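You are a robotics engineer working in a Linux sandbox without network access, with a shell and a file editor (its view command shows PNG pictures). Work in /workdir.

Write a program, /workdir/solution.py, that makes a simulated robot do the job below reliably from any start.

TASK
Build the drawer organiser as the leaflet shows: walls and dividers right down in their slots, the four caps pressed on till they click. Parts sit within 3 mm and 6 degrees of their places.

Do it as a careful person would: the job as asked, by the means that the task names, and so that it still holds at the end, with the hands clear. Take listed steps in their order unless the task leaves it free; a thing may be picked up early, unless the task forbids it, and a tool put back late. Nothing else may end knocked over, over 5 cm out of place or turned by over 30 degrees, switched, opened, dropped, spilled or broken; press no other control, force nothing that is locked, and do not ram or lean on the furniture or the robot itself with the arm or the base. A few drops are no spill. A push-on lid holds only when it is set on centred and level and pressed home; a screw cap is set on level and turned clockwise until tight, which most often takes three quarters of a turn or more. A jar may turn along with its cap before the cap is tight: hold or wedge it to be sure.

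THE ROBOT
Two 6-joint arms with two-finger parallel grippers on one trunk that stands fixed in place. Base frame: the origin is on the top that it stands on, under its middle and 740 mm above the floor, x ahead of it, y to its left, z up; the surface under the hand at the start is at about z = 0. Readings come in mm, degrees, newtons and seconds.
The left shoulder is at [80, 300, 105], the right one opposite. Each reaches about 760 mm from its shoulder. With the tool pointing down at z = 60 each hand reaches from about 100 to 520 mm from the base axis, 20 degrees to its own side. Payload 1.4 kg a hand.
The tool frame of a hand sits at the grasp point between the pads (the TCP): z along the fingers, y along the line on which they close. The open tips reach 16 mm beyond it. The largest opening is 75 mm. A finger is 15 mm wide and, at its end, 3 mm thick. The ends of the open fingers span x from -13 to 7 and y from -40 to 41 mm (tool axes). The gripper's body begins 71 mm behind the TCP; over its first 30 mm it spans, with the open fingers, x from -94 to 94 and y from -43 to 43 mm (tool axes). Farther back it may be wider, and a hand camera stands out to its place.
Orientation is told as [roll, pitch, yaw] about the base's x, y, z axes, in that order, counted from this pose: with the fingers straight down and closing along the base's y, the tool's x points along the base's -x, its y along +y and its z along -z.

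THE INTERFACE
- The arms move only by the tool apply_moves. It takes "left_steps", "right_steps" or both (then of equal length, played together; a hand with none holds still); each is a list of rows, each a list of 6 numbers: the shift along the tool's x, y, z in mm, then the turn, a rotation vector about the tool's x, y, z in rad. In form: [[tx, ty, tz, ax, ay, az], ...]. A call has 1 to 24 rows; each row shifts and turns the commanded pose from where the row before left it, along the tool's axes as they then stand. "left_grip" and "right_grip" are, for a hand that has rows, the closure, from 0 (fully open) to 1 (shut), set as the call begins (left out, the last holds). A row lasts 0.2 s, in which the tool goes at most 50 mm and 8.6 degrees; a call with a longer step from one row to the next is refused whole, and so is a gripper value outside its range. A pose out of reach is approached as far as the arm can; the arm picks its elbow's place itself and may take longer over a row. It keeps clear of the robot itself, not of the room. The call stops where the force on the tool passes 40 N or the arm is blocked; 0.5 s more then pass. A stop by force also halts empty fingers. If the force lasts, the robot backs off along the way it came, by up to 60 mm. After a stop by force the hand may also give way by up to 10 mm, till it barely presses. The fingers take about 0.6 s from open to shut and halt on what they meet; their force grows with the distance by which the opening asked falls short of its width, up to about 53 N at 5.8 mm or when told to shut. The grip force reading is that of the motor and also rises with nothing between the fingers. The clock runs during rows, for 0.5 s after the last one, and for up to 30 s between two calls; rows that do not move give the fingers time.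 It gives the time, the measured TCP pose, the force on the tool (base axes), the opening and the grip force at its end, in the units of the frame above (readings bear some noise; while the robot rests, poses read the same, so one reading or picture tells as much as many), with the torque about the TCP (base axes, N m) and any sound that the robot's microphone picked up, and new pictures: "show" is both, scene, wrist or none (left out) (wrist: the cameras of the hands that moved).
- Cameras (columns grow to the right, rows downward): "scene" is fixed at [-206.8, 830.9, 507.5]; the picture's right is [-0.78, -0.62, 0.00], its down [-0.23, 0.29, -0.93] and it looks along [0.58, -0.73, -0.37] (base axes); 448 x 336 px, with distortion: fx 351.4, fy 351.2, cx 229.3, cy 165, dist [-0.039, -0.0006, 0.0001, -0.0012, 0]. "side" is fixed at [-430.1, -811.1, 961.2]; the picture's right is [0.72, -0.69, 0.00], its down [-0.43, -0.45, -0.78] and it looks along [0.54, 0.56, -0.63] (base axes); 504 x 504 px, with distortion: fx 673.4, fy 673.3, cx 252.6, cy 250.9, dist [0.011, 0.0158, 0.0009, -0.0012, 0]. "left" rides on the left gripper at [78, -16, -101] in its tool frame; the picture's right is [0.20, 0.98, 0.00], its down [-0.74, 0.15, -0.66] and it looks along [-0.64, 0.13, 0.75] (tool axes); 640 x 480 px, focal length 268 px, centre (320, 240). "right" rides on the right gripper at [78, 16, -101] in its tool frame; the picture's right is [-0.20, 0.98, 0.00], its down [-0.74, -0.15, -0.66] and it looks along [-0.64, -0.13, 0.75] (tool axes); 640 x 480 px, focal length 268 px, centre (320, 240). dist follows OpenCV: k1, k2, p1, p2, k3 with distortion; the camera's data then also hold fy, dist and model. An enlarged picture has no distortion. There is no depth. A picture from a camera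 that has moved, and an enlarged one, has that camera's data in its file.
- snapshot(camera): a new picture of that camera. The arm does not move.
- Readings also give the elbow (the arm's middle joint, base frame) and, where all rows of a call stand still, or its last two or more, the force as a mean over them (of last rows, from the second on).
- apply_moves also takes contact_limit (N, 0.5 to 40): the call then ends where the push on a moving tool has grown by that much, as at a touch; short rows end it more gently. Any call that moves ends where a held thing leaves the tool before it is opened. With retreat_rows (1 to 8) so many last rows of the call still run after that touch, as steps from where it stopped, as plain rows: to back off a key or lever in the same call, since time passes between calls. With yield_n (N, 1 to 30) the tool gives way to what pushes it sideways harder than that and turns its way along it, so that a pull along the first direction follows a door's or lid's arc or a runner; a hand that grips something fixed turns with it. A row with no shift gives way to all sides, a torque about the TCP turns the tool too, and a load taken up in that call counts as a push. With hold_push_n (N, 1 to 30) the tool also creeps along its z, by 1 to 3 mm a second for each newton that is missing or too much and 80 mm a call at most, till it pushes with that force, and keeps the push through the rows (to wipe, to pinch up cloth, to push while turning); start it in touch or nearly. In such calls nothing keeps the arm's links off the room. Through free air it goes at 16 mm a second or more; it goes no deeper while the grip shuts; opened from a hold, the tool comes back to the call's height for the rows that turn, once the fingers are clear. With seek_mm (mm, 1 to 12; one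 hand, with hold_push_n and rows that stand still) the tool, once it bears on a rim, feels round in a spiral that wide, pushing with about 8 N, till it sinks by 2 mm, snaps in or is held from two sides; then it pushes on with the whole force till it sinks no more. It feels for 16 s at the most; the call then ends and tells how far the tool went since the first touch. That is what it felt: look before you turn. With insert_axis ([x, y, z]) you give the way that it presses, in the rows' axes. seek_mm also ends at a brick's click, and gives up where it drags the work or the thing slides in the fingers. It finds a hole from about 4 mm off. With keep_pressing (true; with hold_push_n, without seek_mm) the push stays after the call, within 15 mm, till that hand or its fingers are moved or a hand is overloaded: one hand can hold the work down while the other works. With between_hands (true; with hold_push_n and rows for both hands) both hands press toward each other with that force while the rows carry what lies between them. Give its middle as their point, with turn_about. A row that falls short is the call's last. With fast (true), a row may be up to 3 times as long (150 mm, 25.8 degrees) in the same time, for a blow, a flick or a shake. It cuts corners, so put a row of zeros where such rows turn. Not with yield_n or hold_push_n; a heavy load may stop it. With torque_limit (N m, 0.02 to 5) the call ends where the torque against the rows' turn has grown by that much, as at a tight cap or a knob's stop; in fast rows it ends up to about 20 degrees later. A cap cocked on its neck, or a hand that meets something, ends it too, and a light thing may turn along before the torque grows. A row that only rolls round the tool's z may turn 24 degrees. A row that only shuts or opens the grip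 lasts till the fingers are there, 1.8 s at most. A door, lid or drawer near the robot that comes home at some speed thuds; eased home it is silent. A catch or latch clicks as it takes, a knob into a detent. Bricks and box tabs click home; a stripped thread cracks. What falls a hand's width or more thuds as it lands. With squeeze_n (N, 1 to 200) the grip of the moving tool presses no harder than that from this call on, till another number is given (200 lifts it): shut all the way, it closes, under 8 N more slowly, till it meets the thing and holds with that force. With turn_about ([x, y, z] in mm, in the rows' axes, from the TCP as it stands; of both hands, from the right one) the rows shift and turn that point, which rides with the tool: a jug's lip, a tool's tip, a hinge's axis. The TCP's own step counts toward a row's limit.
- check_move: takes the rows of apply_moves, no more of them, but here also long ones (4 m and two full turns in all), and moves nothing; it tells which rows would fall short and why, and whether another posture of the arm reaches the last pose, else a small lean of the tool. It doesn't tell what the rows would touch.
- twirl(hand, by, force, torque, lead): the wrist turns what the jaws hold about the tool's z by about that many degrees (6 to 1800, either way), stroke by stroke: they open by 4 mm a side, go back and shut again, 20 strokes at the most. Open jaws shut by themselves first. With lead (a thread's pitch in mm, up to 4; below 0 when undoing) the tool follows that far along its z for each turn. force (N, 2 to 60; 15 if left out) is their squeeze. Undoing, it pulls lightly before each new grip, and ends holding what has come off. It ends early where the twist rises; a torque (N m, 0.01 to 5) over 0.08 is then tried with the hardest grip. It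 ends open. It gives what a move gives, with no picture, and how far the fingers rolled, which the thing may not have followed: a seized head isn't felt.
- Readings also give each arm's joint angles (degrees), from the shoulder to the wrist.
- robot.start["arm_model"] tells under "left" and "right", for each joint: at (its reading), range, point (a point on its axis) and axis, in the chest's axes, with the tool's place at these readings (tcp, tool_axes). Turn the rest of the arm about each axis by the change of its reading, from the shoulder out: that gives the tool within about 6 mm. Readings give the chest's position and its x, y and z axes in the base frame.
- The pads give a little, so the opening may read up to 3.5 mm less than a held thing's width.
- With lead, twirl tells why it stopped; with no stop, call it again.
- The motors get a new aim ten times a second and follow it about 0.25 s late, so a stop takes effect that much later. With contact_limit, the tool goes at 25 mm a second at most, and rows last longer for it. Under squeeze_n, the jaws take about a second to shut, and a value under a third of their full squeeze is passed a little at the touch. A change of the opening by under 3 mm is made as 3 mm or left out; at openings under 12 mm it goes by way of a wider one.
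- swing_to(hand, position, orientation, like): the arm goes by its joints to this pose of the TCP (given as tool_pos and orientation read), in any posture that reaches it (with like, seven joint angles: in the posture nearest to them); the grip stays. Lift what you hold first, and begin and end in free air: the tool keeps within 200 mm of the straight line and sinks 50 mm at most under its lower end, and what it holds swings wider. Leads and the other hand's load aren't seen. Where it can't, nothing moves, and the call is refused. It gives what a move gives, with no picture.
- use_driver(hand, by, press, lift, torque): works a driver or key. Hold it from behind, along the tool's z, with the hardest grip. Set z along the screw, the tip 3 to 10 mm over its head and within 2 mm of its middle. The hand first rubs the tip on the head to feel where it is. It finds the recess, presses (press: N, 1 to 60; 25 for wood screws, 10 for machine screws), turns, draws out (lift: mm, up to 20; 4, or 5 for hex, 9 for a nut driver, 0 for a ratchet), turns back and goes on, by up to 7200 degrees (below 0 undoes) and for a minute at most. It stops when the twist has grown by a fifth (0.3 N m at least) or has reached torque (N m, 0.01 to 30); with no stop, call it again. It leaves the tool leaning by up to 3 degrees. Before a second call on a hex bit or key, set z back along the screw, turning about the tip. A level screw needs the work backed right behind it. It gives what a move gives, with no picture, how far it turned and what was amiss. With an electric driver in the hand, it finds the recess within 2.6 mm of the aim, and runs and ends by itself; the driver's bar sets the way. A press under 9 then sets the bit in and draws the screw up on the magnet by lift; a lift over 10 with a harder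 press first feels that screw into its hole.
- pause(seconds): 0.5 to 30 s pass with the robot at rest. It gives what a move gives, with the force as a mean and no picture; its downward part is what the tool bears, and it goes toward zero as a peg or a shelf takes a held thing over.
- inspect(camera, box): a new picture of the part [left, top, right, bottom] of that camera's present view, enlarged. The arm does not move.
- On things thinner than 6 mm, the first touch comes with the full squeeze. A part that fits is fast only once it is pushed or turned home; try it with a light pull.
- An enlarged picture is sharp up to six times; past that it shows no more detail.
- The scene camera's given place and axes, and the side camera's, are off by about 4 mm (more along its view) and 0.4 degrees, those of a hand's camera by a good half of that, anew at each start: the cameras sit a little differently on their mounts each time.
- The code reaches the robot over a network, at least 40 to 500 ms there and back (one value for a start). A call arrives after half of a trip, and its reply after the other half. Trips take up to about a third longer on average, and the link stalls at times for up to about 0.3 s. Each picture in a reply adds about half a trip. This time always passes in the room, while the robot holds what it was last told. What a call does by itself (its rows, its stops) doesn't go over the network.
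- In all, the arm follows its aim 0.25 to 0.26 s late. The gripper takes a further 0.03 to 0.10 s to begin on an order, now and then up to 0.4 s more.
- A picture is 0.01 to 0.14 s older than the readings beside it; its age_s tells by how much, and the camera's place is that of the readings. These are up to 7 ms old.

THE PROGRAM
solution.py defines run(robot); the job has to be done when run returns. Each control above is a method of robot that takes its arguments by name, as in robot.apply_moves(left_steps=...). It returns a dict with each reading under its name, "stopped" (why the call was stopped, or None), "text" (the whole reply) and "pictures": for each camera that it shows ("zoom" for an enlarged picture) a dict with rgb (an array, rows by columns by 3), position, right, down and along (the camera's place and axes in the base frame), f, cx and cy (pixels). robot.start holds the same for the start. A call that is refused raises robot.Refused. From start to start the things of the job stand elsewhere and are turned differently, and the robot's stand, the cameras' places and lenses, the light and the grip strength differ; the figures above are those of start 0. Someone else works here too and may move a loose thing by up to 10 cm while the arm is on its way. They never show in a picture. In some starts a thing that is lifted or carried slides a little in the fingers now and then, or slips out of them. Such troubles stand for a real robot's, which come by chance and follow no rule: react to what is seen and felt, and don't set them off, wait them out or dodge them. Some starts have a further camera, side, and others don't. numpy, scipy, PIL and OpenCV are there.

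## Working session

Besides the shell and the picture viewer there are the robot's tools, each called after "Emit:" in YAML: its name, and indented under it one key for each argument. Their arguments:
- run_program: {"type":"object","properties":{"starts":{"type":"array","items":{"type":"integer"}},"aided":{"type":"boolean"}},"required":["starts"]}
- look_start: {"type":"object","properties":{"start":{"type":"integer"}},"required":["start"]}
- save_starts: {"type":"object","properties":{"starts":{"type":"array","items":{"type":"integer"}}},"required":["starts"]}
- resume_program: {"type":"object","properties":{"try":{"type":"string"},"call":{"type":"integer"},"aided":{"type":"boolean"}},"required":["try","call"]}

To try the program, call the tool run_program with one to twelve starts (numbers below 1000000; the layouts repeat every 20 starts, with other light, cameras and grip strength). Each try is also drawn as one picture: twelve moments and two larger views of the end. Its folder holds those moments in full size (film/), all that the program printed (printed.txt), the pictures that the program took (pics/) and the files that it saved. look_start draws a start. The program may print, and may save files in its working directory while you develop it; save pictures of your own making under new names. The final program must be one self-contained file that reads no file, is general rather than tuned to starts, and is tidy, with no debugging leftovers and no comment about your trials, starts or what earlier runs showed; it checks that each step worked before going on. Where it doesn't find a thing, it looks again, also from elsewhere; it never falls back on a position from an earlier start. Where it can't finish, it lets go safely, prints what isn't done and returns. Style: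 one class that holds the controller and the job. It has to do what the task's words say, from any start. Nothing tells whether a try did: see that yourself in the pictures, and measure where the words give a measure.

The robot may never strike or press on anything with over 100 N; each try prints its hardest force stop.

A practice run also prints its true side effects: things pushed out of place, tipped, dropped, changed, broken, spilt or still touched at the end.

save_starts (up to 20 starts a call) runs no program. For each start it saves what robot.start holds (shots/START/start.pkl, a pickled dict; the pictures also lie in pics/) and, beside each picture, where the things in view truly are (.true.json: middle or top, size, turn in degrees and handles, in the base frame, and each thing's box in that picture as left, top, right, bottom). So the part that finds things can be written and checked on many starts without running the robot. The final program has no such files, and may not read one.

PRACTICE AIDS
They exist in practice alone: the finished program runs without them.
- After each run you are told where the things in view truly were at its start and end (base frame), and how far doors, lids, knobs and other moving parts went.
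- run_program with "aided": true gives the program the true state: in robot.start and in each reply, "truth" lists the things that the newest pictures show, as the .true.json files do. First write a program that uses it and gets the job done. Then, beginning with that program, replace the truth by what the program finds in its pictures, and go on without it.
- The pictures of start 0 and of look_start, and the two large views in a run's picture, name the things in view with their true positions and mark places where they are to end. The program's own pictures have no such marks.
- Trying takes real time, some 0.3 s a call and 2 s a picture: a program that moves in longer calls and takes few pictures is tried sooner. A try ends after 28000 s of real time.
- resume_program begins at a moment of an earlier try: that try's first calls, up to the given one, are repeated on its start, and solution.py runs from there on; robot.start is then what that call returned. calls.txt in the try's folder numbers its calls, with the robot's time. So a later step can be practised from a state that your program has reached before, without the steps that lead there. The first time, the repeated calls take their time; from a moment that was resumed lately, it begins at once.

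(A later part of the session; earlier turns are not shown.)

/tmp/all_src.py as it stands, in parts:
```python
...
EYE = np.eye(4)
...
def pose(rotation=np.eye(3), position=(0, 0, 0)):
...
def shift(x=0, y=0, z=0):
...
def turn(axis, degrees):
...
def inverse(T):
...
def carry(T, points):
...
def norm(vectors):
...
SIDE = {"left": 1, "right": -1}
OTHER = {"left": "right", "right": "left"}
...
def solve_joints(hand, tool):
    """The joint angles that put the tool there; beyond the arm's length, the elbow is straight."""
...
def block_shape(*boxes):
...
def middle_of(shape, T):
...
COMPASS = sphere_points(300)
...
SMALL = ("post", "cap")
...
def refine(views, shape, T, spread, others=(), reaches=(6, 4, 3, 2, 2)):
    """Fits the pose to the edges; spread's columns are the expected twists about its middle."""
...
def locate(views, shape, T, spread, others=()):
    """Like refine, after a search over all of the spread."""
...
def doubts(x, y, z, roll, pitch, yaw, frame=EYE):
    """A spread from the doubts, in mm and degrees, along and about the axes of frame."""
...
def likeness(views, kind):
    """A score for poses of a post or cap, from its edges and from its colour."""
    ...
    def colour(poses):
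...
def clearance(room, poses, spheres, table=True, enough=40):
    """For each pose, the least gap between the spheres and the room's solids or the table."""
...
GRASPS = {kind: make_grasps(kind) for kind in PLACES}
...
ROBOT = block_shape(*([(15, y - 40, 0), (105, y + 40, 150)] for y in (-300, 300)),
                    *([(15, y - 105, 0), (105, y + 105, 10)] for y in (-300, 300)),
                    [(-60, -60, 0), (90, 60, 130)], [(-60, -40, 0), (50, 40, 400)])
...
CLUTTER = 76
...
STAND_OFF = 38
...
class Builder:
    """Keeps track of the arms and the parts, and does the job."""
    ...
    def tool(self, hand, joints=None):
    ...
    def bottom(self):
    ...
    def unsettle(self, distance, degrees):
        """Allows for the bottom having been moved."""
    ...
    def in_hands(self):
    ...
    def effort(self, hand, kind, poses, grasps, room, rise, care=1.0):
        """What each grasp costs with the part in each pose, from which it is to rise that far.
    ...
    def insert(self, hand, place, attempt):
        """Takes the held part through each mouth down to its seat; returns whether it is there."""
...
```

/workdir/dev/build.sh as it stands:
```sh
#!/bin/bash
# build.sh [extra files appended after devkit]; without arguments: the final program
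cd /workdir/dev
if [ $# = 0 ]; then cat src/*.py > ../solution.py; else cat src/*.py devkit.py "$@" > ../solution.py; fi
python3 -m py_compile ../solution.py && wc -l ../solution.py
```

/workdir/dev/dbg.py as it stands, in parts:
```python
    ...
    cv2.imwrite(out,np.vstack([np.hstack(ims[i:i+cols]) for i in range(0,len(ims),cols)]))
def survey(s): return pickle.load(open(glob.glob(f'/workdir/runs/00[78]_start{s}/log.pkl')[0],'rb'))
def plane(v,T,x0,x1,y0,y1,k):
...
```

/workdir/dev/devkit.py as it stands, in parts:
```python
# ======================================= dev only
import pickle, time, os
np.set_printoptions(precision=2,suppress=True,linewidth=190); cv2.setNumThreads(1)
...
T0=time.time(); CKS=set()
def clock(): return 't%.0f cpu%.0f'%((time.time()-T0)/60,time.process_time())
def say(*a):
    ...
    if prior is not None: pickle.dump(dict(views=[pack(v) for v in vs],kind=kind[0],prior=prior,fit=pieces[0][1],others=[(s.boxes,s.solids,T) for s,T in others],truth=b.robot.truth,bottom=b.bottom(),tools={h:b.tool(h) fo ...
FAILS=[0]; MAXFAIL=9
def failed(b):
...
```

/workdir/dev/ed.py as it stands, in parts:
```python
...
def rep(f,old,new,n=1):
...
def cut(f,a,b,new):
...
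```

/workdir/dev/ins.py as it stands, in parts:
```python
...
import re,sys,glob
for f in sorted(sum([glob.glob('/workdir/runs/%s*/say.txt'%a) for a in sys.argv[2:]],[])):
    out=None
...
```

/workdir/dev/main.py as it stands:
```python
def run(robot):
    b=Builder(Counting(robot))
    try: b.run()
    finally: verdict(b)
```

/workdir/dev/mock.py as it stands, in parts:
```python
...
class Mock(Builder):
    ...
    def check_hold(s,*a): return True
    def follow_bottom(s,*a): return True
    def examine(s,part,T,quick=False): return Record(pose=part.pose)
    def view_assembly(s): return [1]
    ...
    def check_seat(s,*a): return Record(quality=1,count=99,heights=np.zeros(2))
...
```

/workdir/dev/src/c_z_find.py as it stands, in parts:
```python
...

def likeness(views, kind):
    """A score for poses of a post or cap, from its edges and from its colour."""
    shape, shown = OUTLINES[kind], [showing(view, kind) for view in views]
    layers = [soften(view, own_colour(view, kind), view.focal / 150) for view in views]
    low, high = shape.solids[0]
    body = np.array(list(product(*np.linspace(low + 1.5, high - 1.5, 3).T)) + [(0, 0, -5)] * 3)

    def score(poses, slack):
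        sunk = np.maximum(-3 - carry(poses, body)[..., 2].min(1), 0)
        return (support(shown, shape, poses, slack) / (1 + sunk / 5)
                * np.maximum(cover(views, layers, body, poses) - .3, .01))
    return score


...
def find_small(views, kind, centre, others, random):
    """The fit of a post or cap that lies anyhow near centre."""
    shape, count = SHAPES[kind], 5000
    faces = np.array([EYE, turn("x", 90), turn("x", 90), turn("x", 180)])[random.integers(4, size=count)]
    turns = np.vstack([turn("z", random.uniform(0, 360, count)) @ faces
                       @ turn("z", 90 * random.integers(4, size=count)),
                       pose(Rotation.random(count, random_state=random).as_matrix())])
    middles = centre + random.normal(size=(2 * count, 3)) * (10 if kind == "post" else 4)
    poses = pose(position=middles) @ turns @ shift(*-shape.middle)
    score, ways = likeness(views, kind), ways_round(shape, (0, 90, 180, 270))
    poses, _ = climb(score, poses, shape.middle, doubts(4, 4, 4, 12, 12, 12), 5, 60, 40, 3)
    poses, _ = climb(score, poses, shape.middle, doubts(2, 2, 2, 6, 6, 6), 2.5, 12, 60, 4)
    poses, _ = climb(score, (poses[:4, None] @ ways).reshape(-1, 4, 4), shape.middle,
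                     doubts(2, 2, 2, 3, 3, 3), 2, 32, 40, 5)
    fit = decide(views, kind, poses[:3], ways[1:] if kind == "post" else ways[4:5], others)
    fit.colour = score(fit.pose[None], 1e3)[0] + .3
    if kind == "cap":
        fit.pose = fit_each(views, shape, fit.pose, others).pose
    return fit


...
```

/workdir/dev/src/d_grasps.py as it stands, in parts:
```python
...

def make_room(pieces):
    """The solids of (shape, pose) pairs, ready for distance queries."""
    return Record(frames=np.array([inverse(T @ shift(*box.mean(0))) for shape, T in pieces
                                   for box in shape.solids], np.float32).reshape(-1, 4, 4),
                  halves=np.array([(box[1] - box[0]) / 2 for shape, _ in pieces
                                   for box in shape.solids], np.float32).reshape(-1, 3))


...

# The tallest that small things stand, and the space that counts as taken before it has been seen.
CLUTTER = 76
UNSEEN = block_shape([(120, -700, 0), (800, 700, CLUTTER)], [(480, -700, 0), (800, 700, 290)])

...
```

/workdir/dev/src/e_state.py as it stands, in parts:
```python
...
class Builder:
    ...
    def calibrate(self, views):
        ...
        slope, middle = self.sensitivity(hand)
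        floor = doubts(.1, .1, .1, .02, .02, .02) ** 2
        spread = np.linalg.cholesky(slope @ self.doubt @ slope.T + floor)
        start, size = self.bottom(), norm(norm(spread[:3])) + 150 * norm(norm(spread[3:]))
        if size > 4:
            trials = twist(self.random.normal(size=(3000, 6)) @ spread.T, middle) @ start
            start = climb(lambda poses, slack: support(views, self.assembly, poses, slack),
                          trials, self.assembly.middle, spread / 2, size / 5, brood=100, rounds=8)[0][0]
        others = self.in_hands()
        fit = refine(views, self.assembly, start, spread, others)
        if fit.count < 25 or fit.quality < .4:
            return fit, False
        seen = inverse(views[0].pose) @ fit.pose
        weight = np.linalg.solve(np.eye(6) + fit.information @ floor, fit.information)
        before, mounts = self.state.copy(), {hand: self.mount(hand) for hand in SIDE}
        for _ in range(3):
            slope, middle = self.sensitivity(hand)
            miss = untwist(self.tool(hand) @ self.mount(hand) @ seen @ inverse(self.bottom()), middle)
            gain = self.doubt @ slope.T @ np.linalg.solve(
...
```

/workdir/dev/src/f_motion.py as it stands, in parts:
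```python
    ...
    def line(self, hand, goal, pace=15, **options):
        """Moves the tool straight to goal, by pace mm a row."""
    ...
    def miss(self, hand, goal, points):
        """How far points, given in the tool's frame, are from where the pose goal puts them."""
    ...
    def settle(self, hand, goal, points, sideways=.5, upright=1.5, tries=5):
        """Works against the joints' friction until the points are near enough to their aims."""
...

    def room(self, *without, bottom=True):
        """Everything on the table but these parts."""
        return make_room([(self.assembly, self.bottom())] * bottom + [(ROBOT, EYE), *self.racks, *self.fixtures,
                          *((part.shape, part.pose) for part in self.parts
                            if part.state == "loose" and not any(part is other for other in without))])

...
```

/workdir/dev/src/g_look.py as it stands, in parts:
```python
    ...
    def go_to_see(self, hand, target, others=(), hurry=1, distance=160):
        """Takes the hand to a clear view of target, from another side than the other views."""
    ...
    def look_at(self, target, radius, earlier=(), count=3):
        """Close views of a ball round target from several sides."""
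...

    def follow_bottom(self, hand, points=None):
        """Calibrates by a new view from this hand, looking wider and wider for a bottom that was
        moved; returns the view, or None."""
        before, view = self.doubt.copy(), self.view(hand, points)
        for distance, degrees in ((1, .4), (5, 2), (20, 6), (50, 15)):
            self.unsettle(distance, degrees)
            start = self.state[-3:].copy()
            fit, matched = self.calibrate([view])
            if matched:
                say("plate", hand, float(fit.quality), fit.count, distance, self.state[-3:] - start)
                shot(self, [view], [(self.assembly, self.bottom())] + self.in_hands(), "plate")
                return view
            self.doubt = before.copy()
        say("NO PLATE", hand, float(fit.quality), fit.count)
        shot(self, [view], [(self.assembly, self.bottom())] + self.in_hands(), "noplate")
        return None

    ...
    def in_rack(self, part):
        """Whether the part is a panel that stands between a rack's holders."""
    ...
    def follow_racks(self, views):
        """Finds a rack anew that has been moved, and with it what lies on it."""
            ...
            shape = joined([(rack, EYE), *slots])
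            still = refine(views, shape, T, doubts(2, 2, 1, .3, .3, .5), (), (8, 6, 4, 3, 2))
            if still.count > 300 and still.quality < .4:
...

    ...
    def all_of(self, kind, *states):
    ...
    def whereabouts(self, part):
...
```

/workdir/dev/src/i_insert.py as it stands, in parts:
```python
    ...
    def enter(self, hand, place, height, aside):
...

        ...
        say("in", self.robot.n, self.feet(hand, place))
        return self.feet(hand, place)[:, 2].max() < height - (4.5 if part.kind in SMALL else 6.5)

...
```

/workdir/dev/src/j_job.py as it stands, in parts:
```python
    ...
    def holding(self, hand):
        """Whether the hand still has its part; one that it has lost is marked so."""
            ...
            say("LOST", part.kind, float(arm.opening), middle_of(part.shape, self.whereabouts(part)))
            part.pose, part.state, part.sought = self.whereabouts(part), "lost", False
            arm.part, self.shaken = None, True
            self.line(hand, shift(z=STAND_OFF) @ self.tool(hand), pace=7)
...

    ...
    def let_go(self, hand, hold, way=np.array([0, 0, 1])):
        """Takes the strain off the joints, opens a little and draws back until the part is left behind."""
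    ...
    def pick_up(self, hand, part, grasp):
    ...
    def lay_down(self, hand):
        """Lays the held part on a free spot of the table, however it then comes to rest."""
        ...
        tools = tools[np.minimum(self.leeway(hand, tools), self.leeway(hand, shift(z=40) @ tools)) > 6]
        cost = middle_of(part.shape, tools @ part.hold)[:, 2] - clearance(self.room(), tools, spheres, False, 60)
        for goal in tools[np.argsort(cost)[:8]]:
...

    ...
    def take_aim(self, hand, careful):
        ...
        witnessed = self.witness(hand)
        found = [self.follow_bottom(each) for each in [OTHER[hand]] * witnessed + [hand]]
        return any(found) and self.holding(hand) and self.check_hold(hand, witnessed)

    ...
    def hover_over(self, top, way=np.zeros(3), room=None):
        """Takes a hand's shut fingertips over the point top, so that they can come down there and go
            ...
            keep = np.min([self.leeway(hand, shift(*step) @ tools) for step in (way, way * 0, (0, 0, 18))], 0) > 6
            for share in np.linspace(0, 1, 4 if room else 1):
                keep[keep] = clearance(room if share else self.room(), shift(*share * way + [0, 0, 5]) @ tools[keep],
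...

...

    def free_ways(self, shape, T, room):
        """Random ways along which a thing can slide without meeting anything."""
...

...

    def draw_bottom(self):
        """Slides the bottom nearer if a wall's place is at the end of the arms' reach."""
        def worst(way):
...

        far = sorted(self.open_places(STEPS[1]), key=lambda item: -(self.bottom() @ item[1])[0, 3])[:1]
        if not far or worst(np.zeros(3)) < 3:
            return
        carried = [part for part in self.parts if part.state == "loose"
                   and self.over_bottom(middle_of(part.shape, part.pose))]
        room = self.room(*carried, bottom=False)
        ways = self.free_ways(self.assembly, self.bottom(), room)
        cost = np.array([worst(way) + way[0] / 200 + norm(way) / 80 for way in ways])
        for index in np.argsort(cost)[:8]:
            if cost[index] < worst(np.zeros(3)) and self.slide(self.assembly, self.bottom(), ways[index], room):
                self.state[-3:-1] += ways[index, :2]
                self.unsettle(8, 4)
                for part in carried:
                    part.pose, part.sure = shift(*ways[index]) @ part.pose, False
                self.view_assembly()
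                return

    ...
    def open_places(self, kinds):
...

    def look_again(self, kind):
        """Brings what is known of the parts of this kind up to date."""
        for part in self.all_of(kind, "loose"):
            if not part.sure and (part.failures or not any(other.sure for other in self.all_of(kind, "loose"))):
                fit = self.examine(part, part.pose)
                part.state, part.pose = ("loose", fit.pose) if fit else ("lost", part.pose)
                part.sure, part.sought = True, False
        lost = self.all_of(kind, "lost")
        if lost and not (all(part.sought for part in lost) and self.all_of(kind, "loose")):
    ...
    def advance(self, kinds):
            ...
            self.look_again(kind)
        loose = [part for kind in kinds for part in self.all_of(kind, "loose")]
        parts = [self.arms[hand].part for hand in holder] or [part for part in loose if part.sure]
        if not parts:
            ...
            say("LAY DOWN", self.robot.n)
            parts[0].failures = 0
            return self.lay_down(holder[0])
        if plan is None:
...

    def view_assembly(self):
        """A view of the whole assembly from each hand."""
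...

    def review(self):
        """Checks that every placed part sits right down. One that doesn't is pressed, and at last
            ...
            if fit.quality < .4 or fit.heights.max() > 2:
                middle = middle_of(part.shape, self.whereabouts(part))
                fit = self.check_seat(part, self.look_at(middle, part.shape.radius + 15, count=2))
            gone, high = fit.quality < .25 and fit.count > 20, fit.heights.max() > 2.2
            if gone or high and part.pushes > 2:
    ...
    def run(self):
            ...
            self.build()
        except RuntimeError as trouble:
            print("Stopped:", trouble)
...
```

```bash
cd /workdir/dev; cat > pk.py <<'E'
# pk.py RUNGLOB kind: peck statistics for posts / caps
import re,sys,glob,numpy as np
num=lambda s:[float(x) for x in re.findall(r'-?\d+\.?\d*',s[s.index('['):])]
kind=sys.argv[2]; n=f=0
for d in sorted(sum((glob.glob('/workdir/runs/'+g+'*') for g in sys.argv[1].split(',')),[])):
    out=[];cur=None
    for l in open(d+'/say.txt'):
        if l.startswith('PLAN'):
            cur=[] if ' %s held'%kind in l and ' put ' in l else None
            if cur is not None: out.append(cur)
        elif cur is not None and l.startswith('over'): o=num(l)
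        elif cur is not None and l.startswith('in '): i=num(l); cur.append('%.1f,%.1f>%.1f,%.1f:%.1f'%(*o[:2],*i))
    print(d[-3:],' | '.join(' '.join(c) for c in out if c))
E
python3 pk.py 035,036 post; echo; python3 pk.py 035,036 cap
```

```text
122 0.1,0.7>-0.6,-0.3:0.9 | 0.1,0.3>0.1,0.3:0.6 | -0.3,-0.1>-0.1,-0.0:0.2 | 0.2,-0.4>-0.6,-0.1:0.6
124 0.6,0.9>-0.2,0.1:-0.1 | -0.0,-0.5>-0.2,0.5:0.4 | 0.0,-0.0>0.0,-0.1:0.3 | -0.3,0.6>0.6,0.5:0.0
125 0.3,0.7>-5.4,-4.9:8.9 -1.8,-3.4>-3.1,-5.2:8.9 -0.2,-0.3>-0.6,-0.4:0.6
126 0.8,-0.2>0.4,0.9:0.8 | 0.6,-0.7>0.2,-0.0:0.7 | -0.4,-0.2>-0.5,-0.0:0.2
133 -0.3,0.4>-0.4,0.0:-0.0 | -0.4,0.0>-0.4,-0.9:-0.3 | 0.4,0.1>-0.6,0.4:-0.1 | 0.5,-0.1>0.7,0.2:-0.0
138 -0.1,0.1>-5.0,3.0:8.2 1.4,-0.0>-0.5,0.1:0.1 | 0.1,-0.5>-0.2,-0.3:1.0 | 0.1,-0.2>-0.8,-1.1:9.2 1.1,0.2>1.3,0.0:9.0 -0.0,0.4>0.6,1.1:7.9 -0.1,1.3>0.9,2.3:8.2 -0.3,0.5>-0.2,0.7:0.0 | -0.2,-0.5>0.3,-0.3:0.2
144 -0.3,-0.5>-0.1,0.1:0.2 | -0.6,0.1>-0.7,0.4:0.1 | -0.3,0.1>-0.4,0.3:0.3 | 0.2,0.0>-0.5,0.5:0.3
145 -0.2,0.5>-3.0,-2.4:9.5 2.8,1.0>1.2,0.0:8.5 0.4,0.2>0.1,-0.4:0.7 | 0.1,-0.1>0.2,-0.3:0.2 | -1.1,2.4>-0.9,2.1:9.2 1.8,-0.7>2.1,-0.9:9.2 0.5,0.3>0.4,-0.0:0.3 | 0.1,-0.0>0.3,-0.6:0.2
146 0.1,-0.4>0.3,0.4:1.4 | -0.2,-0.3>-0.4,0.3:1.0 | -0.1,-0.4>0.1,-0.1:0.5 | 0.1,-0.2>-0.3,-0.8:0.6
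147 0.4,0.3>-0.4,0.4:0.6 | -0.9,0.3>-0.6,0.1:0.1 | -1.3,0.1>-1.3,0.0:12.9 0.2,0.4>1.0,-0.9:16.4 -0.4,-0.4>0.1,-0.1:0.9 | -0.6,-0.2>0.5,-0.1:1.0
150 -2.5,2.7>-6.7,2.4:9.4 -0.1,-0.8>0.4,0.6:0.8 | -0.2,-0.5>-0.4,-0.3:0.4 | -0.2,0.3>0.1,-0.1:0.2
153 -0.1,-0.5>-1.4,0.2:7.1 1.0,-0.2>0.2,-0.6:0.3 | -0.3,0.4>0.1,0.7:0.2 | 0.1,0.2>-0.2,-0.1:0.1 | -0.2,0.2>-0.4,-0.1:0.3
154 -0.2,0.5>-0.5,0.3:0.2 | -0.2,0.5>-0.2,-0.3:0.4 | 0.1,-0.2>0.0,-0.3:0.5 | 0.2,0.2>2.3,0.5:8.3 1.3,-0.3>1.9,0.2:8.4 0.2,0.5>2.0,0.6:8.2 -0.2,1.3>2.6,2.0:8.2 0.4,0.1>0.7,-0.1:7.6 -2.0,0.9>-0.5,1.1:7.5 | 0.3,-0.1>1.1,0.2:7.7 -1.2,-0.9>-0.5,-1.6:0.1
158 0.8,0.4>0.4,1.3:0.7 | -0.7,-0.1>0.3,0.3:0.1 | -0.4,0.3>-0.5,0.0:0.4 | -0.6,-0.1>-0.3,0.4:0.3

122 0.4,0.4>-1.2,1.7:8.1 0.8,0.4>1.0,0.6:2.3 | 0.8,0.6>0.4,0.3:2.0 | 0.4,-0.4>-1.2,1.0:2.7 | -0.1,0.0>-0.9,1.1:1.4
124 -0.6,1.5>-0.0,-0.7:1.5
125 
126 
133 
138 
144 -0.1,-0.3>-1.8,2.7:7.9 0.8,-0.0>-0.1,3.2:8.3 -0.5,-0.4>-0.8,0.3:1.8 | -0.0,0.1>-0.1,0.6:1.7 | 0.3,-0.5>0.8,0.1:6.5 1.3,0.2>0.9,-0.1:6.7 -0.2,-0.1>0.1,-0.0:5.1 -0.4,1.7>-0.8,1.4:5.3 -0.2,0.2>-1.1,-0.5:1.4 | -0.1,-0.3>-3.2,0.3:2.0
145 0.4,-0.9>-1.0,0.8:2.0 | -0.3,-0.4>1.0,1.2:2.7 | 0.4,0.4>0.0,0.5:1.2 | -0.0,-0.2>-0.9,-0.0:2.2
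146 -0.4,0.2>1.5,0.3:2.6 | 0.2,0.0>-0.3,-0.1:8.5 0.8,0.4>1.3,0.1:8.1 0.0,-0.4>-0.9,-0.2:1.5 | -0.2,0.5>-0.5,0.3:1.9 | 0.4,0.0>0.3,0.7:1.7
147 1.1,-0.8>1.3,-1.6:8.0 1.3,-0.0>2.4,-1.2:8.0 -0.1,0.1>0.7,-0.1:1.9 | 0.2,0.0>0.9,0.5:2.0 | -1.1,0.1>-0.0,0.3:1.9 | -0.1,0.2>1.5,-0.6:2.0
150 
153 -0.7,1.0>-1.4,7.0:8.3 2.6,-3.3>-0.4,6.1:8.3 -0.1,0.2>0.0,1.2:2.8 | -0.3,-0.2>-0.0,0.3:1.9 | -0.4,-0.4>-0.7,-0.0:1.3 | -0.1,-0.2>-1.1,1.2:8.0 1.5,0.1>1.3,0.9:1.1
154 0.5,-0.2>-0.1,1.3:0.7 | 0.3,0.0>0.2,-0.7:1.5 | 0.4,0.3>0.5,0.9:1.8 | -0.0,0.3>2.0,-1.9:8.1 1.7,0.2>2.9,-0.6:7.6 0.0,0.5>1.9,-1.5:8.2 -0.5,1.0>0.1,1.2:3.5 -0.3,-0.2>2.1,-1.5:8.7 -2.0,1.1>0.1,-1.3:8.5 | -0.3,-0.4>0.2,0.2:1.5
158 -0.6,-0.8>0.5,2.0:2.4 | 0.1,-0.1>0.9,-0.2:2.6 | 0.6,-1.0>1.5,0.8:1.5 | 0.5,0.2>-1.5,-0.2:1.8
```

View /workdir/runs/036_start144/o0676_noplate.jpg

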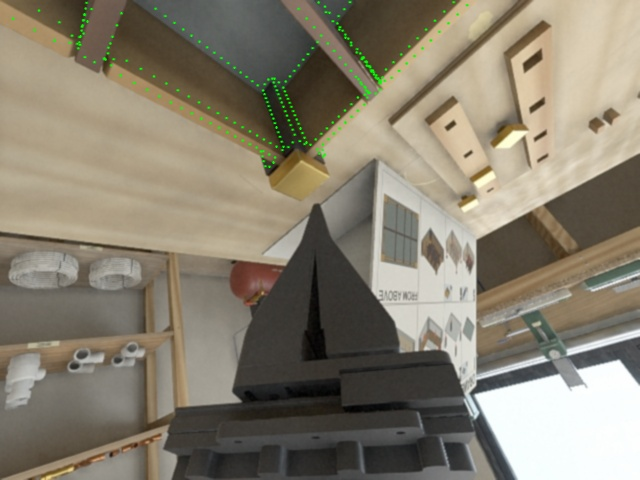

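```bash
cd /workdir/runs; grep -H -E 'LOST|LAY|UNSEATED|HIGH|thud' 03[1-6]*/say.txt | cut -c1-140; echo; for d in 03[56]*; do echo $d $(grep -c 'held.*\(put\|set down\|hand over\)' $d/say.txt) slid: $(grep SLID $d/say.txt | awk '{if ($7>4) printf "%s ", $7}'); done; cat ../dev/mock.py | head -70; cat ../dev/ed.py ../dev/mockall.sh
```

```text
031_start107/say.txt:[163] heard: thud
031_start107/say.txt:LOST post 0.00
035_start124/say.txt:[658] heard: thud
035_start133/say.txt:UNSEATED post
036_start144/say.txt:HIGH short wall

035_start122 19 slid: 30.98 13.07
035_start124 17 slid: 13.87
035_start125 1 slid:
035_start126 5 slid:
035_start133 4 slid:
035_start138 9 slid:
036_start144 19 slid: 17.84 5.54 5.39 5.07
036_start145 17 slid:
036_start146 23 slid: 11.21 9.70 11.52 18.55
036_start147 18 slid: 4.90 5.23
036_start150 5 slid:
036_start153 17 slid:
036_start154 20 slid: 5.61
036_start158 20 slid:
# kinematic mock: runs the job logic from a checkpoint with perfect motion and no vision
from dbg import *
import sys, __main__
def say(*a):
    if a[0] in ('PLAN','FAILED','direction','LOST','NUDGE','LAY DOWN') or VERB: print(*[np.round(x,1).ravel() if isinstance(x,np.ndarray) else '%.2f'%x if isinstance(x,float) else x for x in a],'cpu %.0f'%time.process_time(),flush=True)
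import dbg
VERB=False
dbg.say=say; dbg.clock=lambda:''; dbg.failed=lambda b:say('FAILED'); dbg.shot=lambda *a:0; dbg.checkpoint=lambda *a:0; dbg.deg=lambda x:np.r_[x[:3],x[3:]/RAD]
class Mock(Builder):
    def send(s,hand,commands=(),still=0,opening=None,**o):
        arm=s.arms[hand]; s.robot.n+=1
        for c in commands: arm.command=c
        j=solve_joints(hand,arm.command)
        if not np.isfinite(j).all(): arm.command=links(hand,arm.joints)[-1]; return False
        s.note_joints(hand,j); s.reply={'stopped':None,'text':'snap',hand+'_force':[0,0,0]}
        if opening is not None: arm.opening=opening if opening>0 else getattr(s,'wanted',0)
        return True
    def grip(s,hand,part,grasp):
        w=widths(part.kind,grasp); s.wanted=w-.9
        try: return Builder.grip(s,hand,part,grasp)
        finally: s.wanted=0
    def view(s,*a): return None
    def sight(s,hand,part): part.pose=s.whereabouts(part); return True
    def check_hold(s,*a): return True
    def follow_bottom(s,*a): return True
    def examine(s,part,T,quick=False): return Record(pose=part.pose)
    def view_assembly(s): return [1]
    def follow_racks(s,v): pass
    def check_seat(s,*a): return Record(quality=1,count=99,heights=np.zeros(2))
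    def press(s,hand,stages,point,**o):
        s.snaps+=stages[0][1]>10
        return Builder.press(s,hand,stages,point,**o)
def from_ck(path):
    d,n=pickle.load(open(path,'rb')); b=Mock.__new__(Mock); b.__dict__.update(d); b.robot=Record(n=n); b.aim=None; b.shaken=False; b.snaps=0
    for p in b.parts: p.shape=SHAPES[p.kind]; p.__dict__.update({**vars(make_part(p.kind,p.pose)),**vars(p)})
    return b
if __name__=='__main__':
    b=from_ck(sys.argv[1]); b.get_bearings=b.survey=lambda:0
    b.run()
# tiny patch helper: rep(file, old, new)
def rep(f,old,new,n=1):
    p='/workdir/dev/src/'+f+'.py' if '.' not in f else '/workdir/dev/'+f
    s=open(p).read(); assert s.count(old)>=1,(f,old[:70]); assert n==0 or s.count(old)==n,(f,s.count(old),old[:70]); open(p,'w').write(s.replace(old,new))
def cut(f,a,b,new):
    p='/workdir/dev/src/'+f+'.py'; s=open(p).read(); assert s.count(a)==1,(f,a); i=s.index(a); j=s.index(b,i+1) if b else len(s); open(p,'w').write(s[:i]+new+s[j:])
#!/bin/bash
# mockall.sh RUNGLOB... : mock each run's surveyed world, two at a time; prints the unusual moves
export OMP_NUM_THREADS=1 OPENBLAS_NUM_THREADS=1; cd /workdir/dev
ls -d $(for a in "$@"; do echo ../runs/$a*; done) | xargs -P2 -I{} sh -c 'timeout 500 python3 mock.py {}/ck_postpost.pkl > /tmp/mock_$(basename {}).txt 2>&1'
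for d in $(for a in "$@"; do ls -d ../runs/$a*; done); do f=/tmp/mock_$(basename $d).txt; echo "== $(basename $d) $(grep -c PLAN $f) moves"; grep -v 'PLAN.* put [0-5]\.\|^direction\|PLAN.*held.*\(put\|down\|over\)' $f | sed 's/  */ /g; s/\[ /[/g' | cut -c1-110 | tail -${N:-14}; done
```

```bash
cd /workdir/runs; grep -B8 -A6 thud 035_start124/say.txt | cut -c1-140 | sed 's/  */ /g'; awk '$1>=655 && $1<=660' 035_start124/log.txt | cut -c1-150; cat ../dev/dbg.py | head -30
```

```text
push right 18 [-0.2 -1.3 -6.1] [-3.6 -0.1 13.3]
PLAN 639 cap loose [446. 237. 18.] -> [-123. 88.] left set down 8.34 t28 cpu92
sight cap left q 0.95 48 [-0.1 0.3 -0.6 0.8 0.1 0.2]
grip miss [-0. -0.3 0.2]
width 23.00
PLAN 645 cap held [446. 237. 17.] -> [-123. 88.] left set down 7.77 t28 cpu94
witness [] []
hold 1 0.84 0.83 36 mv 0.58 [-0.1 0.1 -0.2 0.1 -0.4 0. ]
[658] heard: thud
checkpoint end 659 t28 cpu95
655 apply_moves left rows 1 pos [288.1, -89.5, 161.4] F [1.4, 3.3, -1.1] M [-0.16, 0.18, 0.07] w 23.0 J [59.8, 22.0, 0.0, 72.1, 58.2, 100.5, 41.6] lef
656 apply_moves left rows 5 pos [288.1, -89.4, 161.3] F [1.8, 1.7, -1.2] M [-0.1, 0.19, 0.03] w 23.0 J [59.9, 22.1, 0.0, 72.1, 58.2, 100.7, 41.8] left
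657 apply_moves left rows 5 pos [372.2, 11.1, 292.8] F [-2.8, 2.4, -4.5] M [-0.04, -0.09, 0.01] w 23.0 J [39.5, 14.8, 0.0, 55.4, 69.2, 89.1, 29.8] lef
658 apply_moves left rows 3 pos [372.3, 11.6, 293.9] F [-0.9, -0.1, -1.6] M [0.01, -0.01, 0.01] w 36.0 J [39.4, 14.8, 0.0, 55.0, 69.5, 89.1, 29.9] lef
659 apply_moves left rows 10 pos [414.1, 95.8, 371.0] F [-0.7, -0.3, -1.7] M [0.0, -0.08, 0.02] w 36.0 J [22.1, 24.6, 0.0, 21.2, 87.3, 76.1, 22.4] lef
import glob,pickle,os,time
HERE=os.path.dirname(os.path.abspath('/workdir/dev/dbg.py'))
SRC='/tmp/all_src%d.py'%(os.getpid()%2 if 0 else os.getpid()); open(SRC,'w').write(''.join(open(f).read() for f in sorted(glob.glob('/workdir/dev/src/*.py'))))
exec(compile(open(SRC).read(),SRC,'exec')); import atexit; atexit.register(os.remove,SRC)
np.set_printoptions(precision=2,suppress=True,linewidth=190); cv2.setNumThreads(1)
def canvas(v,k=1,g=.7): return cv2.resize(np.uint8(255*np.clip(v.image[...,::-1]/255.,0,1)**g),None,fx=k,fy=k,interpolation=cv2.INTER_CUBIC)
def draw(v,pieces,k=1,img=None,col=(0,255,0),r=6):
    if img is None: img=canvas(v,k)
    for i,(sh,T) in enumerate(pieces):
        ix=visible_edges(v,sh,T,pieces[:i]+pieces[i+1:])
        for u in project(v,carry(T,sh.points[ix]))[0]: cv2.circle(img,tuple(np.int32(((u+.5)*k-.5)*8)),r,col,-1,cv2.LINE_AA,3)
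    return img
def grid(ims,cols,out='/workdir/dev/m.png',size=None):
    if size: ims=[cv2.resize(i,size,interpolation=cv2.INTER_AREA) for i in ims]
    ims=list(ims)
    while len(ims)%cols: ims.append(ims[0]*0)
    cv2.imwrite(out,np.vstack([np.hstack(ims[i:i+cols]) for i in range(0,len(ims),cols)]))
def survey(s): return pickle.load(open(glob.glob(f'/workdir/runs/00[78]_start{s}/log.pkl')[0],'rb'))
def plane(v,T,x0,x1,y0,y1,k):
    X,Y=np.meshgrid(np.arange(x0,x1,1/k),np.arange(y1,y0,-1/k)); u=project(v,carry(T,np.dstack([X,Y,0*X])))[0]
    return cv2.remap(canvas(v),np.float32(u),None,cv2.INTER_CUBIC)
```

```bash
cd /workdir/dev; rm -rf src_031; cp -r src src_036; cat > /tmp/p1.py <<'E'
import sys; sys.path.insert(0,'/workdir/dev')
from ed import *
# fits must not lie inside other known things
rep('c_z_find','''def likeness(views, kind):
    """A score for poses of a post or cap, from its edges and from its colour."""''','''def likeness(views, kind, room):
    """A score for poses of a post or cap outside the room's solids, from its edges and its colour."""''')
rep('c_z_find','''+ [(0, 0, -5)] * 3)

    def score(poses, slack):
        sunk = np.maximum(-3 - carry(poses, body)[..., 2].min(1), 0)
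''','''+ [(0, 0, -5)] * 3)
    core = np.append((low + high) / 2, 0)[None]

    def score(poses, slack):
        sunk = (np.maximum(-3 - carry(poses, body)[..., 2].min(1), 0)
                - 8 * clearance(room, poses, core, False, 0))
''')
rep('c_z_find','score, ways = likeness(views, kind), ways_round','score, ways = likeness(views, kind, make_room(others)), ways_round')
rep('c_z_find','''    fit.colour = score(fit.pose[None], 1e3)[0] + .3
''','''    fit.colour = score(fit.pose[None], 1e3)[0] + .3
''')
# racks
rep('g_look','still = refine(views, shape, T, doubts(2, 2, 1, .3, .3, .5), (), (8, 6, 4, 3, 2))','still = locate(views, shape, T, doubts(3, 3, 1.5, .3, .3, 1))')
# calibration
rep('e_state','''        others = self.in_hands()
        fit = refine(views, self.assembly, start, spread, others)
        if fit.count''','''        fit = max((refine(views, self.assembly, start, spread, self.in_hands(), reaches)
                   for reaches in ((6, 4, 3, 2, 2), (14, 10, 7, 5, 3, 2, 2))), key=lambda fit: fit.quality)
        if fit.count''')
rep('g_look','''    def follow_bottom(self, hand, points=None):
        """Calibrates by a new view from this hand, looking wider and wider for a bottom that was
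        moved; returns the view, or None."""
        before, view = self.doubt.copy(), self.view(hand, points)
        for distance, degrees in ((1, .4), (5, 2), (20, 6), (50, 15)):''','''    def follow_bottom(self, hand, just_seen=False):
        """Calibrates by a new view from this hand, looking wider and wider for a bottom that was
        moved; returns the view, or None."""
        before, view = self.doubt.copy(), self.view(hand)
        for distance, degrees in ((0, 0) if just_seen else (1, .4), (5, 2), (20, 6), (50, 15)):''')
rep('j_job','''        found = [self.follow_bottom(each) for each in [OTHER[hand]] * witnessed + [hand]]
        return any(found) and self.holding(hand) and self.check_hold(hand, witnessed)''','''        seen = witnessed and self.follow_bottom(OTHER[hand])
        seen = self.follow_bottom(hand, seen) or seen
        return bool(seen) and self.holding(hand) and self.check_hold(hand, witnessed)''')
rep('i_insert','height - (4.5 if part.kind in SMALL else 6.5)','height - (3.8 if part.kind in SMALL else 6.5)')
cut('j_job','    def view_assembly(self):','    def review(self):','''    def view_assembly(self, part=None):
        """Two views of the whole assembly, or of one part of it."""
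        views = []
        for hand in [*SIDE] * 2:
            middle = middle_of(part.shape, self.whereabouts(part)) if part else self.bottom()[:3, 3] + [0, 0, 60]
            distance = 150 + part.shape.radius if part else 280
            if len(views) < 2 and self.go_to_see(hand, middle, views, 1, distance):
                view = self.follow_bottom(hand, bool(views))
                if view and part:
                    view = self.view(hand, middle + (part.shape.radius + 15) * COMPASS)
                if view:
                    view.seen_from = inverse(self.bottom()) @ view.pose
                    views.append(view)
        for view in views:
            view.pose = self.bottom() @ view.seen_from
        return views

''')
rep('j_job','''                middle = middle_of(part.shape, self.whereabouts(part))
                fit = self.check_seat(part, self.look_at(middle, part.shape.radius + 15, count=2))
''','''                fit = self.check_seat(part, self.view_assembly(part) or views)
''')
# sliding
rep('j_job','for share in np.linspace(0, 1, 4 if room else 1):','for share in np.linspace(0, 1, 1 + int(norm(way) / 10)):')
cut('j_job','    def free_ways(self, shape, T, room):','    def draw_bottom(self):','''    def free_ways(self, shape, T, room, longest):
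        """Random ways along which a thing can slide without meeting anything."""
        draw, spheres = self.random.uniform, dots(shape)
        ways = (turn("z", draw(0, 360, 900)) @ shift(15 * (longest / 15) ** draw(0, 1, 900)))[:, :3, 3]
        least = min(clearance(room, shift(z=3) @ T[None], spheres, False)[0] - 1, 2)
        for share in np.linspace(1, 0, int(longest / 12), endpoint=False):
            ways = ways[clearance(room, pose(position=share * ways + [0, 0, 3]) @ T, spheres, False, 3) > least]
        return ways[:70]

    def slide(self, shape, T, way, room):
        """Pushes a thing along from behind; returns the way that it seems to have gone, or None if
        no hand could get at it."""
        middle, ahead = middle_of(shape, T), way / norm(way)
        middle[2] = min(middle[2], carry(T, shape.points)[:, 2].min() + 8)
        behind = middle - np.outer(np.arange(220), ahead)
        gaps = clearance(make_room([(shape, T)]), pose(position=behind), np.zeros((1, 4)), False)
        touch, start = (behind[np.flatnonzero(gaps < gap).max(initial=0)] for gap in (3, 13))
        reach = self.hover_over(start - [0, 0, 3], touch - start + way, room)
        if reach is None:
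            return None
        hand, goal, point = reach[0], shift(z=3) @ reach[1], reach[2][None]
        length, asked, gone = norm(touch - start + way), 0, 0
        if self.line(hand, goal, pace=5):
            self.settle(hand, goal, point, 2, 1)
            # The harder the thing resists, the farther the fingers trail their command.
            while gone < length - 3 and asked - gone < 14 + shape.radius / 7:
                asked += min(18, length - gone)
                if not self.line(hand, shift(*asked * ahead) @ goal, pace=4):
                    break
                gone = self.miss(hand, goal, point)[0] @ ahead
        say("NUDGE", shape.radius, way, float(length), float(asked), float(gone))
        self.line(hand, shift(*-6 * ahead + [0, 0, STAND_OFF]) @ self.tool(hand), pace=6)
        return ahead * max(norm(way) - length + gone, 0)

    def grip_costs(self, part, poses, room):
        """What each grasp costs each hand with the part in each of these poses."""
        grasps = GRASPS[part.kind]
        return grasps.cost + np.array([self.effort(hand, part.kind, poses, grasps.poses, room, STAND_OFF)
                                       for hand in SIDE])

    def nudge(self, part):
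        """Pushes a part that no hand can use as it lies towards a spot where one can grip it."""
        room = self.room(part)
        ways = self.free_ways(part.shape, part.pose, room, 280)
        poses = pose(position=ways) @ part.pose
        cost = self.grip_costs(part, poses, self.room(part, built=True)).min((0, 2), initial=25)
        for way in ways[np.argsort(cost + norm(ways) / 40 + norm(poses[:, :3, 3] - [330, 0, 0]) / 25)[:25]]:
            gone = self.slide(part.shape, part.pose, way * min(1, 90 / norm(way)), room)
            if gone is not None:
                part.pose = shift(*gone) @ part.pose
                return

''')
rep('j_job','ways = self.free_ways(self.assembly, self.bottom(), room)','ways = self.free_ways(self.assembly, self.bottom(), room, 46)')
rep('j_job','''            if cost[index] < worst(np.zeros(3)) and self.slide(self.assembly, self.bottom(), ways[index], room):
                self.state[-3:-1] += ways[index, :2]
                self.unsettle(8, 4)
                for part in carried:
                    part.pose, part.sure = shift(*ways[index]) @ part.pose, False
''','''            gone = self.slide(self.assembly, self.bottom(), ways[index], room) if cost[index] < now else None
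            if gone is not None:
                self.state[-3:-1] += gone[:2]
                self.unsettle(8, 4)
                for part in carried:
                    part.pose, part.sure = shift(*gone) @ part.pose, False
''')
rep('j_job','''        if not far or worst(np.zeros(3)) < 3:
            return
''','''        now = worst(np.zeros(3)) if far else 0
        if now < 3:
            return
''')
rep('f_motion','''    def room(self, *without, bottom=True):
        """Everything on the table but these parts."""
        return make_room([(self.assembly, self.bottom())] * bottom + [(ROBOT, EYE), *self.racks, *self.fixtures,
''','''    def room(self, *without, bottom=True, built=False):
        """Everything on the table but these parts; if built, with the organiser at its full size."""
        return make_room([(SITE if built else self.assembly, self.bottom())] * bottom + [(ROBOT, EYE), *self.racks, *self.fixtures,
''')
rep('d_grasps','''def make_room(pieces):''','''def dots(shape):
    """Spheres of no size along the shape's edges."""
    return np.pad(shape.points[::3], ((0, 0), (0, 1)))


def make_room(pieces):''')
rep('d_grasps','''UNSEEN = block''','''SITE = block_shape([(-135, -100, 0), (135, 100, CLUTTER)])
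UNSEEN = block''')
rep('d_grasps','# The tallest that small things stand, and the space that counts as taken before it has been seen.','''# The tallest that small things stand, the space that the organiser will fill, and the space
# that counts as taken before it has been seen.''')
# laying down, clearing the site
rep('j_job','clearance(self.room(), tools, spheres, False, 60)','clearance(self.room(built=True), tools, spheres, False, 60)')
rep('j_job','''            part.pose, part.state, part.sought = self.whereabouts(part), "lost", False
            self.let_go(hand, part.hold)''','''            part.pose, part.state, part.sure, part.failures = self.whereabouts(part), "loose", False, 1
            self.let_go(hand, part.hold)''')
rep('j_job','''    def look_again(self, kind):
        """Brings what is known of the parts of this kind up to date."""
        for part in self.all_of(kind, "loose"):
            if not part.sure and (part.failures or not any(other.sure for other in self.all_of(kind, "loose"))):
                fit = self.examine(part, part.pose)
                part.state, part.pose = ("loose", fit.pose) if fit else ("lost", part.pose)
                part.sure, part.sought = True, False
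''','''    def in_the_way(self):
        """The loose parts that lie where the organiser is to stand, or too near to be gripped later."""
        site, parts = make_room([(SITE, self.bottom())]), []
        for part in self.parts:
            if part.state == "loose" and part.failures < 5 and not self.in_rack(part):
                gap = clearance(site, part.pose[None], dots(part.shape), False)[0]
                if gap < 4 or (gap < 35 and part.kind == "cap" and np.isinf(
                        self.grip_costs(part, part.pose[None], self.room(part, built=True))).all()):
                    parts.append(part)
        return parts

    def move_aside(self, part):
        """Takes a part that isn't needed yet to a free spot."""
        costs = self.grip_costs(part, part.pose[None], self.room(part))[:, 0]
        costs += self.random.uniform(0, 2, costs.shape) * part.failures
        side, grasp = np.unravel_index(costs.argmin(), costs.shape)
        hand, failures = list(SIDE)[side], part.failures
        say("ASIDE", self.robot.n, part.kind, part.pose[:3, 3], float(costs.min()))
        if np.isinf(costs.min()):
            self.nudge(part)
        elif self.pick_up(hand, part, GRASPS[part.kind].poses[grasp]):
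            self.lay_down(hand)
        part.sure, part.failures = False, failures + 1

    def make_sure(self, part):
        """Examines a loose part; one that doesn't show counts as lost."""
        fit = self.examine(part, part.pose)
        part.state, part.pose = ("loose", fit.pose) if fit else ("lost", part.pose)
        part.sure, part.sought = True, False

    def look_again(self, kind):
        """Brings what is known of the parts of this kind up to date."""
        for part in self.all_of(kind, "loose"):
            if not part.sure and (part.failures or not any(other.sure for other in self.all_of(kind, "loose"))):
                self.make_sure(part)
''')
rep('j_job','''        loose = [part for kind in kinds for part in self.all_of(kind, "loose")]
        parts =''','''        strays = [] if holder else self.in_the_way()[:1]
        if strays and not strays[0].sure:
            return self.make_sure(strays[0])
        if strays and not self.open_places({strays[0].kind} & set(kinds)):
            return self.move_aside(strays[0])
        loose = strays or [part for kind in kinds for part in self.all_of(kind, "loose")]
        parts =''')
rep('j_job','''            parts[0].failures = 0
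''','')
rep('j_job','''        except RuntimeError as trouble:''','''        except (RuntimeError, self.robot.Refused) as trouble:''')
rep('mock.py','def view_assembly(s): return [1]','def view_assembly(s,p=None): return [1]')
rep('mock.py',"'NUDGE',","'NUDGE','ASIDE',")
rep('mock.py',"b.robot=Record(n=n)","b.robot=Record(n=n,Refused=KeyboardInterrupt)")
E
python3 /tmp/p1.py && ./build.sh main.py && N=10 ./mockall.sh 036
```

```text
2409 ../solution.py
== 036_start144 35 moves
PLAN 165 post loose [349. 246. 19.] -> [-123. 88.] left set down 6.46 cpu 14
PLAN 213 post loose [374. 23. 22.] -> [123. -88.] right hand over 10.93 cpu 28
The organiser is built.
== 036_start145 33 moves
NUDGE 18.09 [7.3 -84.9 0. ] 95.17 93.53 94.61 cpu 10
PLAN 477 cap loose [534. 199. 16.] -> [123. -88.] left hand over 15.53 cpu 13
The organiser is built.
== 036_start146 40 moves
PLAN 173 post loose [411. 247. 20.] -> [-123. 88.] left set down 6.51 cpu 9
PLAN 203 post loose [436. -1. 12.] -> [123. 88.] left hand over 11.46 cpu 16
PLAN 229 post loose [376. 114. 22.] -> [123. -88.] left hand over 16.14 cpu 20
FAILED cpu 25
PLAN 420 cap loose [475. 122. 19.] -> [-123. 88.] left set down 9.98 cpu 39
PLAN 457 cap loose [532. 42. 16.] -> [123. 88.] left hand over 16.02 cpu 46
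The organiser is built.
== 036_start147 36 moves
ASIDE 165 cap [525.9 194.9 7.5] 3.19 cpu 1
PLAN 301 short wall loose [333. -208. 8.] -> [123. 0.] right put 7.01 cpu 12
PLAN 408 cap loose [445. 463. 19.] -> [-123. -88.] left set down 9.26 cpu 23
PLAN 471 cap loose [463. 321. 18.] -> [-123. 88.] left set down 9.17 cpu 36
PLAN 507 cap loose [221. 23. 14.] -> [123. 88.] left put 6.21 cpu 40
The organiser is built.
== 036_start150 41 moves
PLAN 166 post loose [435. 50. 15.] -> [-123. -88.] right set down 8.33 cpu 3
PLAN 211 post loose [405. 172. 19.] -> [123. 88.] left set down 6.45 cpu 9
PLAN 241 post loose [382. 292. 22.] -> [123. -88.] left hand over 13.26 cpu 14
PLAN 434 cap loose [471. 171. 18.] -> [-123. 88.] left set down 9.64 cpu 24
PLAN 473 cap loose [526. 270. 11.] -> [123. 88.] left hand over 17.51 cpu 29
PLAN 506 cap loose [378. 236. 24.] -> [123. -88.] left hand over 15.77 cpu 34
The organiser is built.
== 036_start153 32 moves
PLAN 214 short wall loose [286. -217. 9.] -> [-123. 0.] left put 7.11 cpu 6
PLAN 373 cap loose [437. 170. 18.] -> [-123. 88.] left put 6.74 cpu 11
The organiser is built.
== 036_start154 32 moves
NUDGE 168.11 [-38.3 21.7 0. ] 56.00 54.00 54.75 cpu 3
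ASIDE 167 cap [434.6 18.2 9.6] 0.93 cpu 3
PLAN 420 cap loose [469. 135. 20.] -> [-123. 88.] right put 6.77 cpu 18
PLAN 465 cap loose [468. 197. 19.] -> [123. 88.] left put 6.09 cpu 20
The organiser is built.
== 036_start158 38 moves
PLAN 212 post loose [427. 155. 14.] -> [123. 88.] left hand over 17.01 cpu 14
PLAN 436 cap loose [443. 344. 19.] -> [-123. 88.] left set down 9.91 cpu 26
PLAN 476 cap loose [518. 302. 17.] -> [123. -88.] left hand over 16.09 cpu 32
The organiser is built.
```

```bash
cd /workdir/dev; cat > /tmp/p2.py <<'E'
import sys; sys.path.insert(0,'/workdir/dev')
from ed import *
rep('j_job','''        strays = [] if holder else self.in_the_way()[:1]
        if strays and not strays[0].sure:
            return self.make_sure(strays[0])
        if strays and not self.open_places({strays[0].kind} & set(kinds)):
            return self.move_aside(strays[0])
''','''        strays = [] if holder else self.in_the_way()
        if strays and not strays[-1].sure:
            return self.make_sure(strays[-1])
        if len(strays) > 1 or strays and strays[0].kind not in kinds:
            return self.move_aside(strays[-1])
''')
# log the joints' lag behind the reckoned command, and the memory
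rep('devkit.py',"def run(robot):" if False else "FAILS=[0]",'''_send=Builder.send
def send(s,hand,*a,**k):
    ok=_send(s,hand,*a,**k); arm=s.arms[hand]
    with open('lag.txt','a') as o: print(s.robot.n,hand,*np.round(arm.joints,2),*np.round(solve_joints(hand,arm.command)-arm.joints,2),file=o)
    return ok
Builder.send=send
FAILS=[0]''')
rep('devkit.py',"'t%.0f cpu%.0f'%((time.time()-T0)/60,time.process_time())","'t%.0f cpu%.0f mb%d'%((time.time()-T0)/60,time.process_time(),resource.getrusage(resource.RUSAGE_SELF).ru_maxrss/1024)")
rep('devkit.py',"import pickle, time, os","import pickle, time, os, resource")
E
python3 /tmp/p2.py && ./build.sh main.py && timeout 300 /usr/bin/time -f %MKB python3 mock.py ../runs/036_start147/ck_postpost.pkl 2>&1 | tail -3; df -h /workdir | tail -1; du -sh ../runs
```

```text
2415 ../solution.py
timeout: failed to run command ‘/usr/bin/time’: No such file or directory
/dev/vda        252G  4.1G   78G   6% /
2.6G	../runs
```

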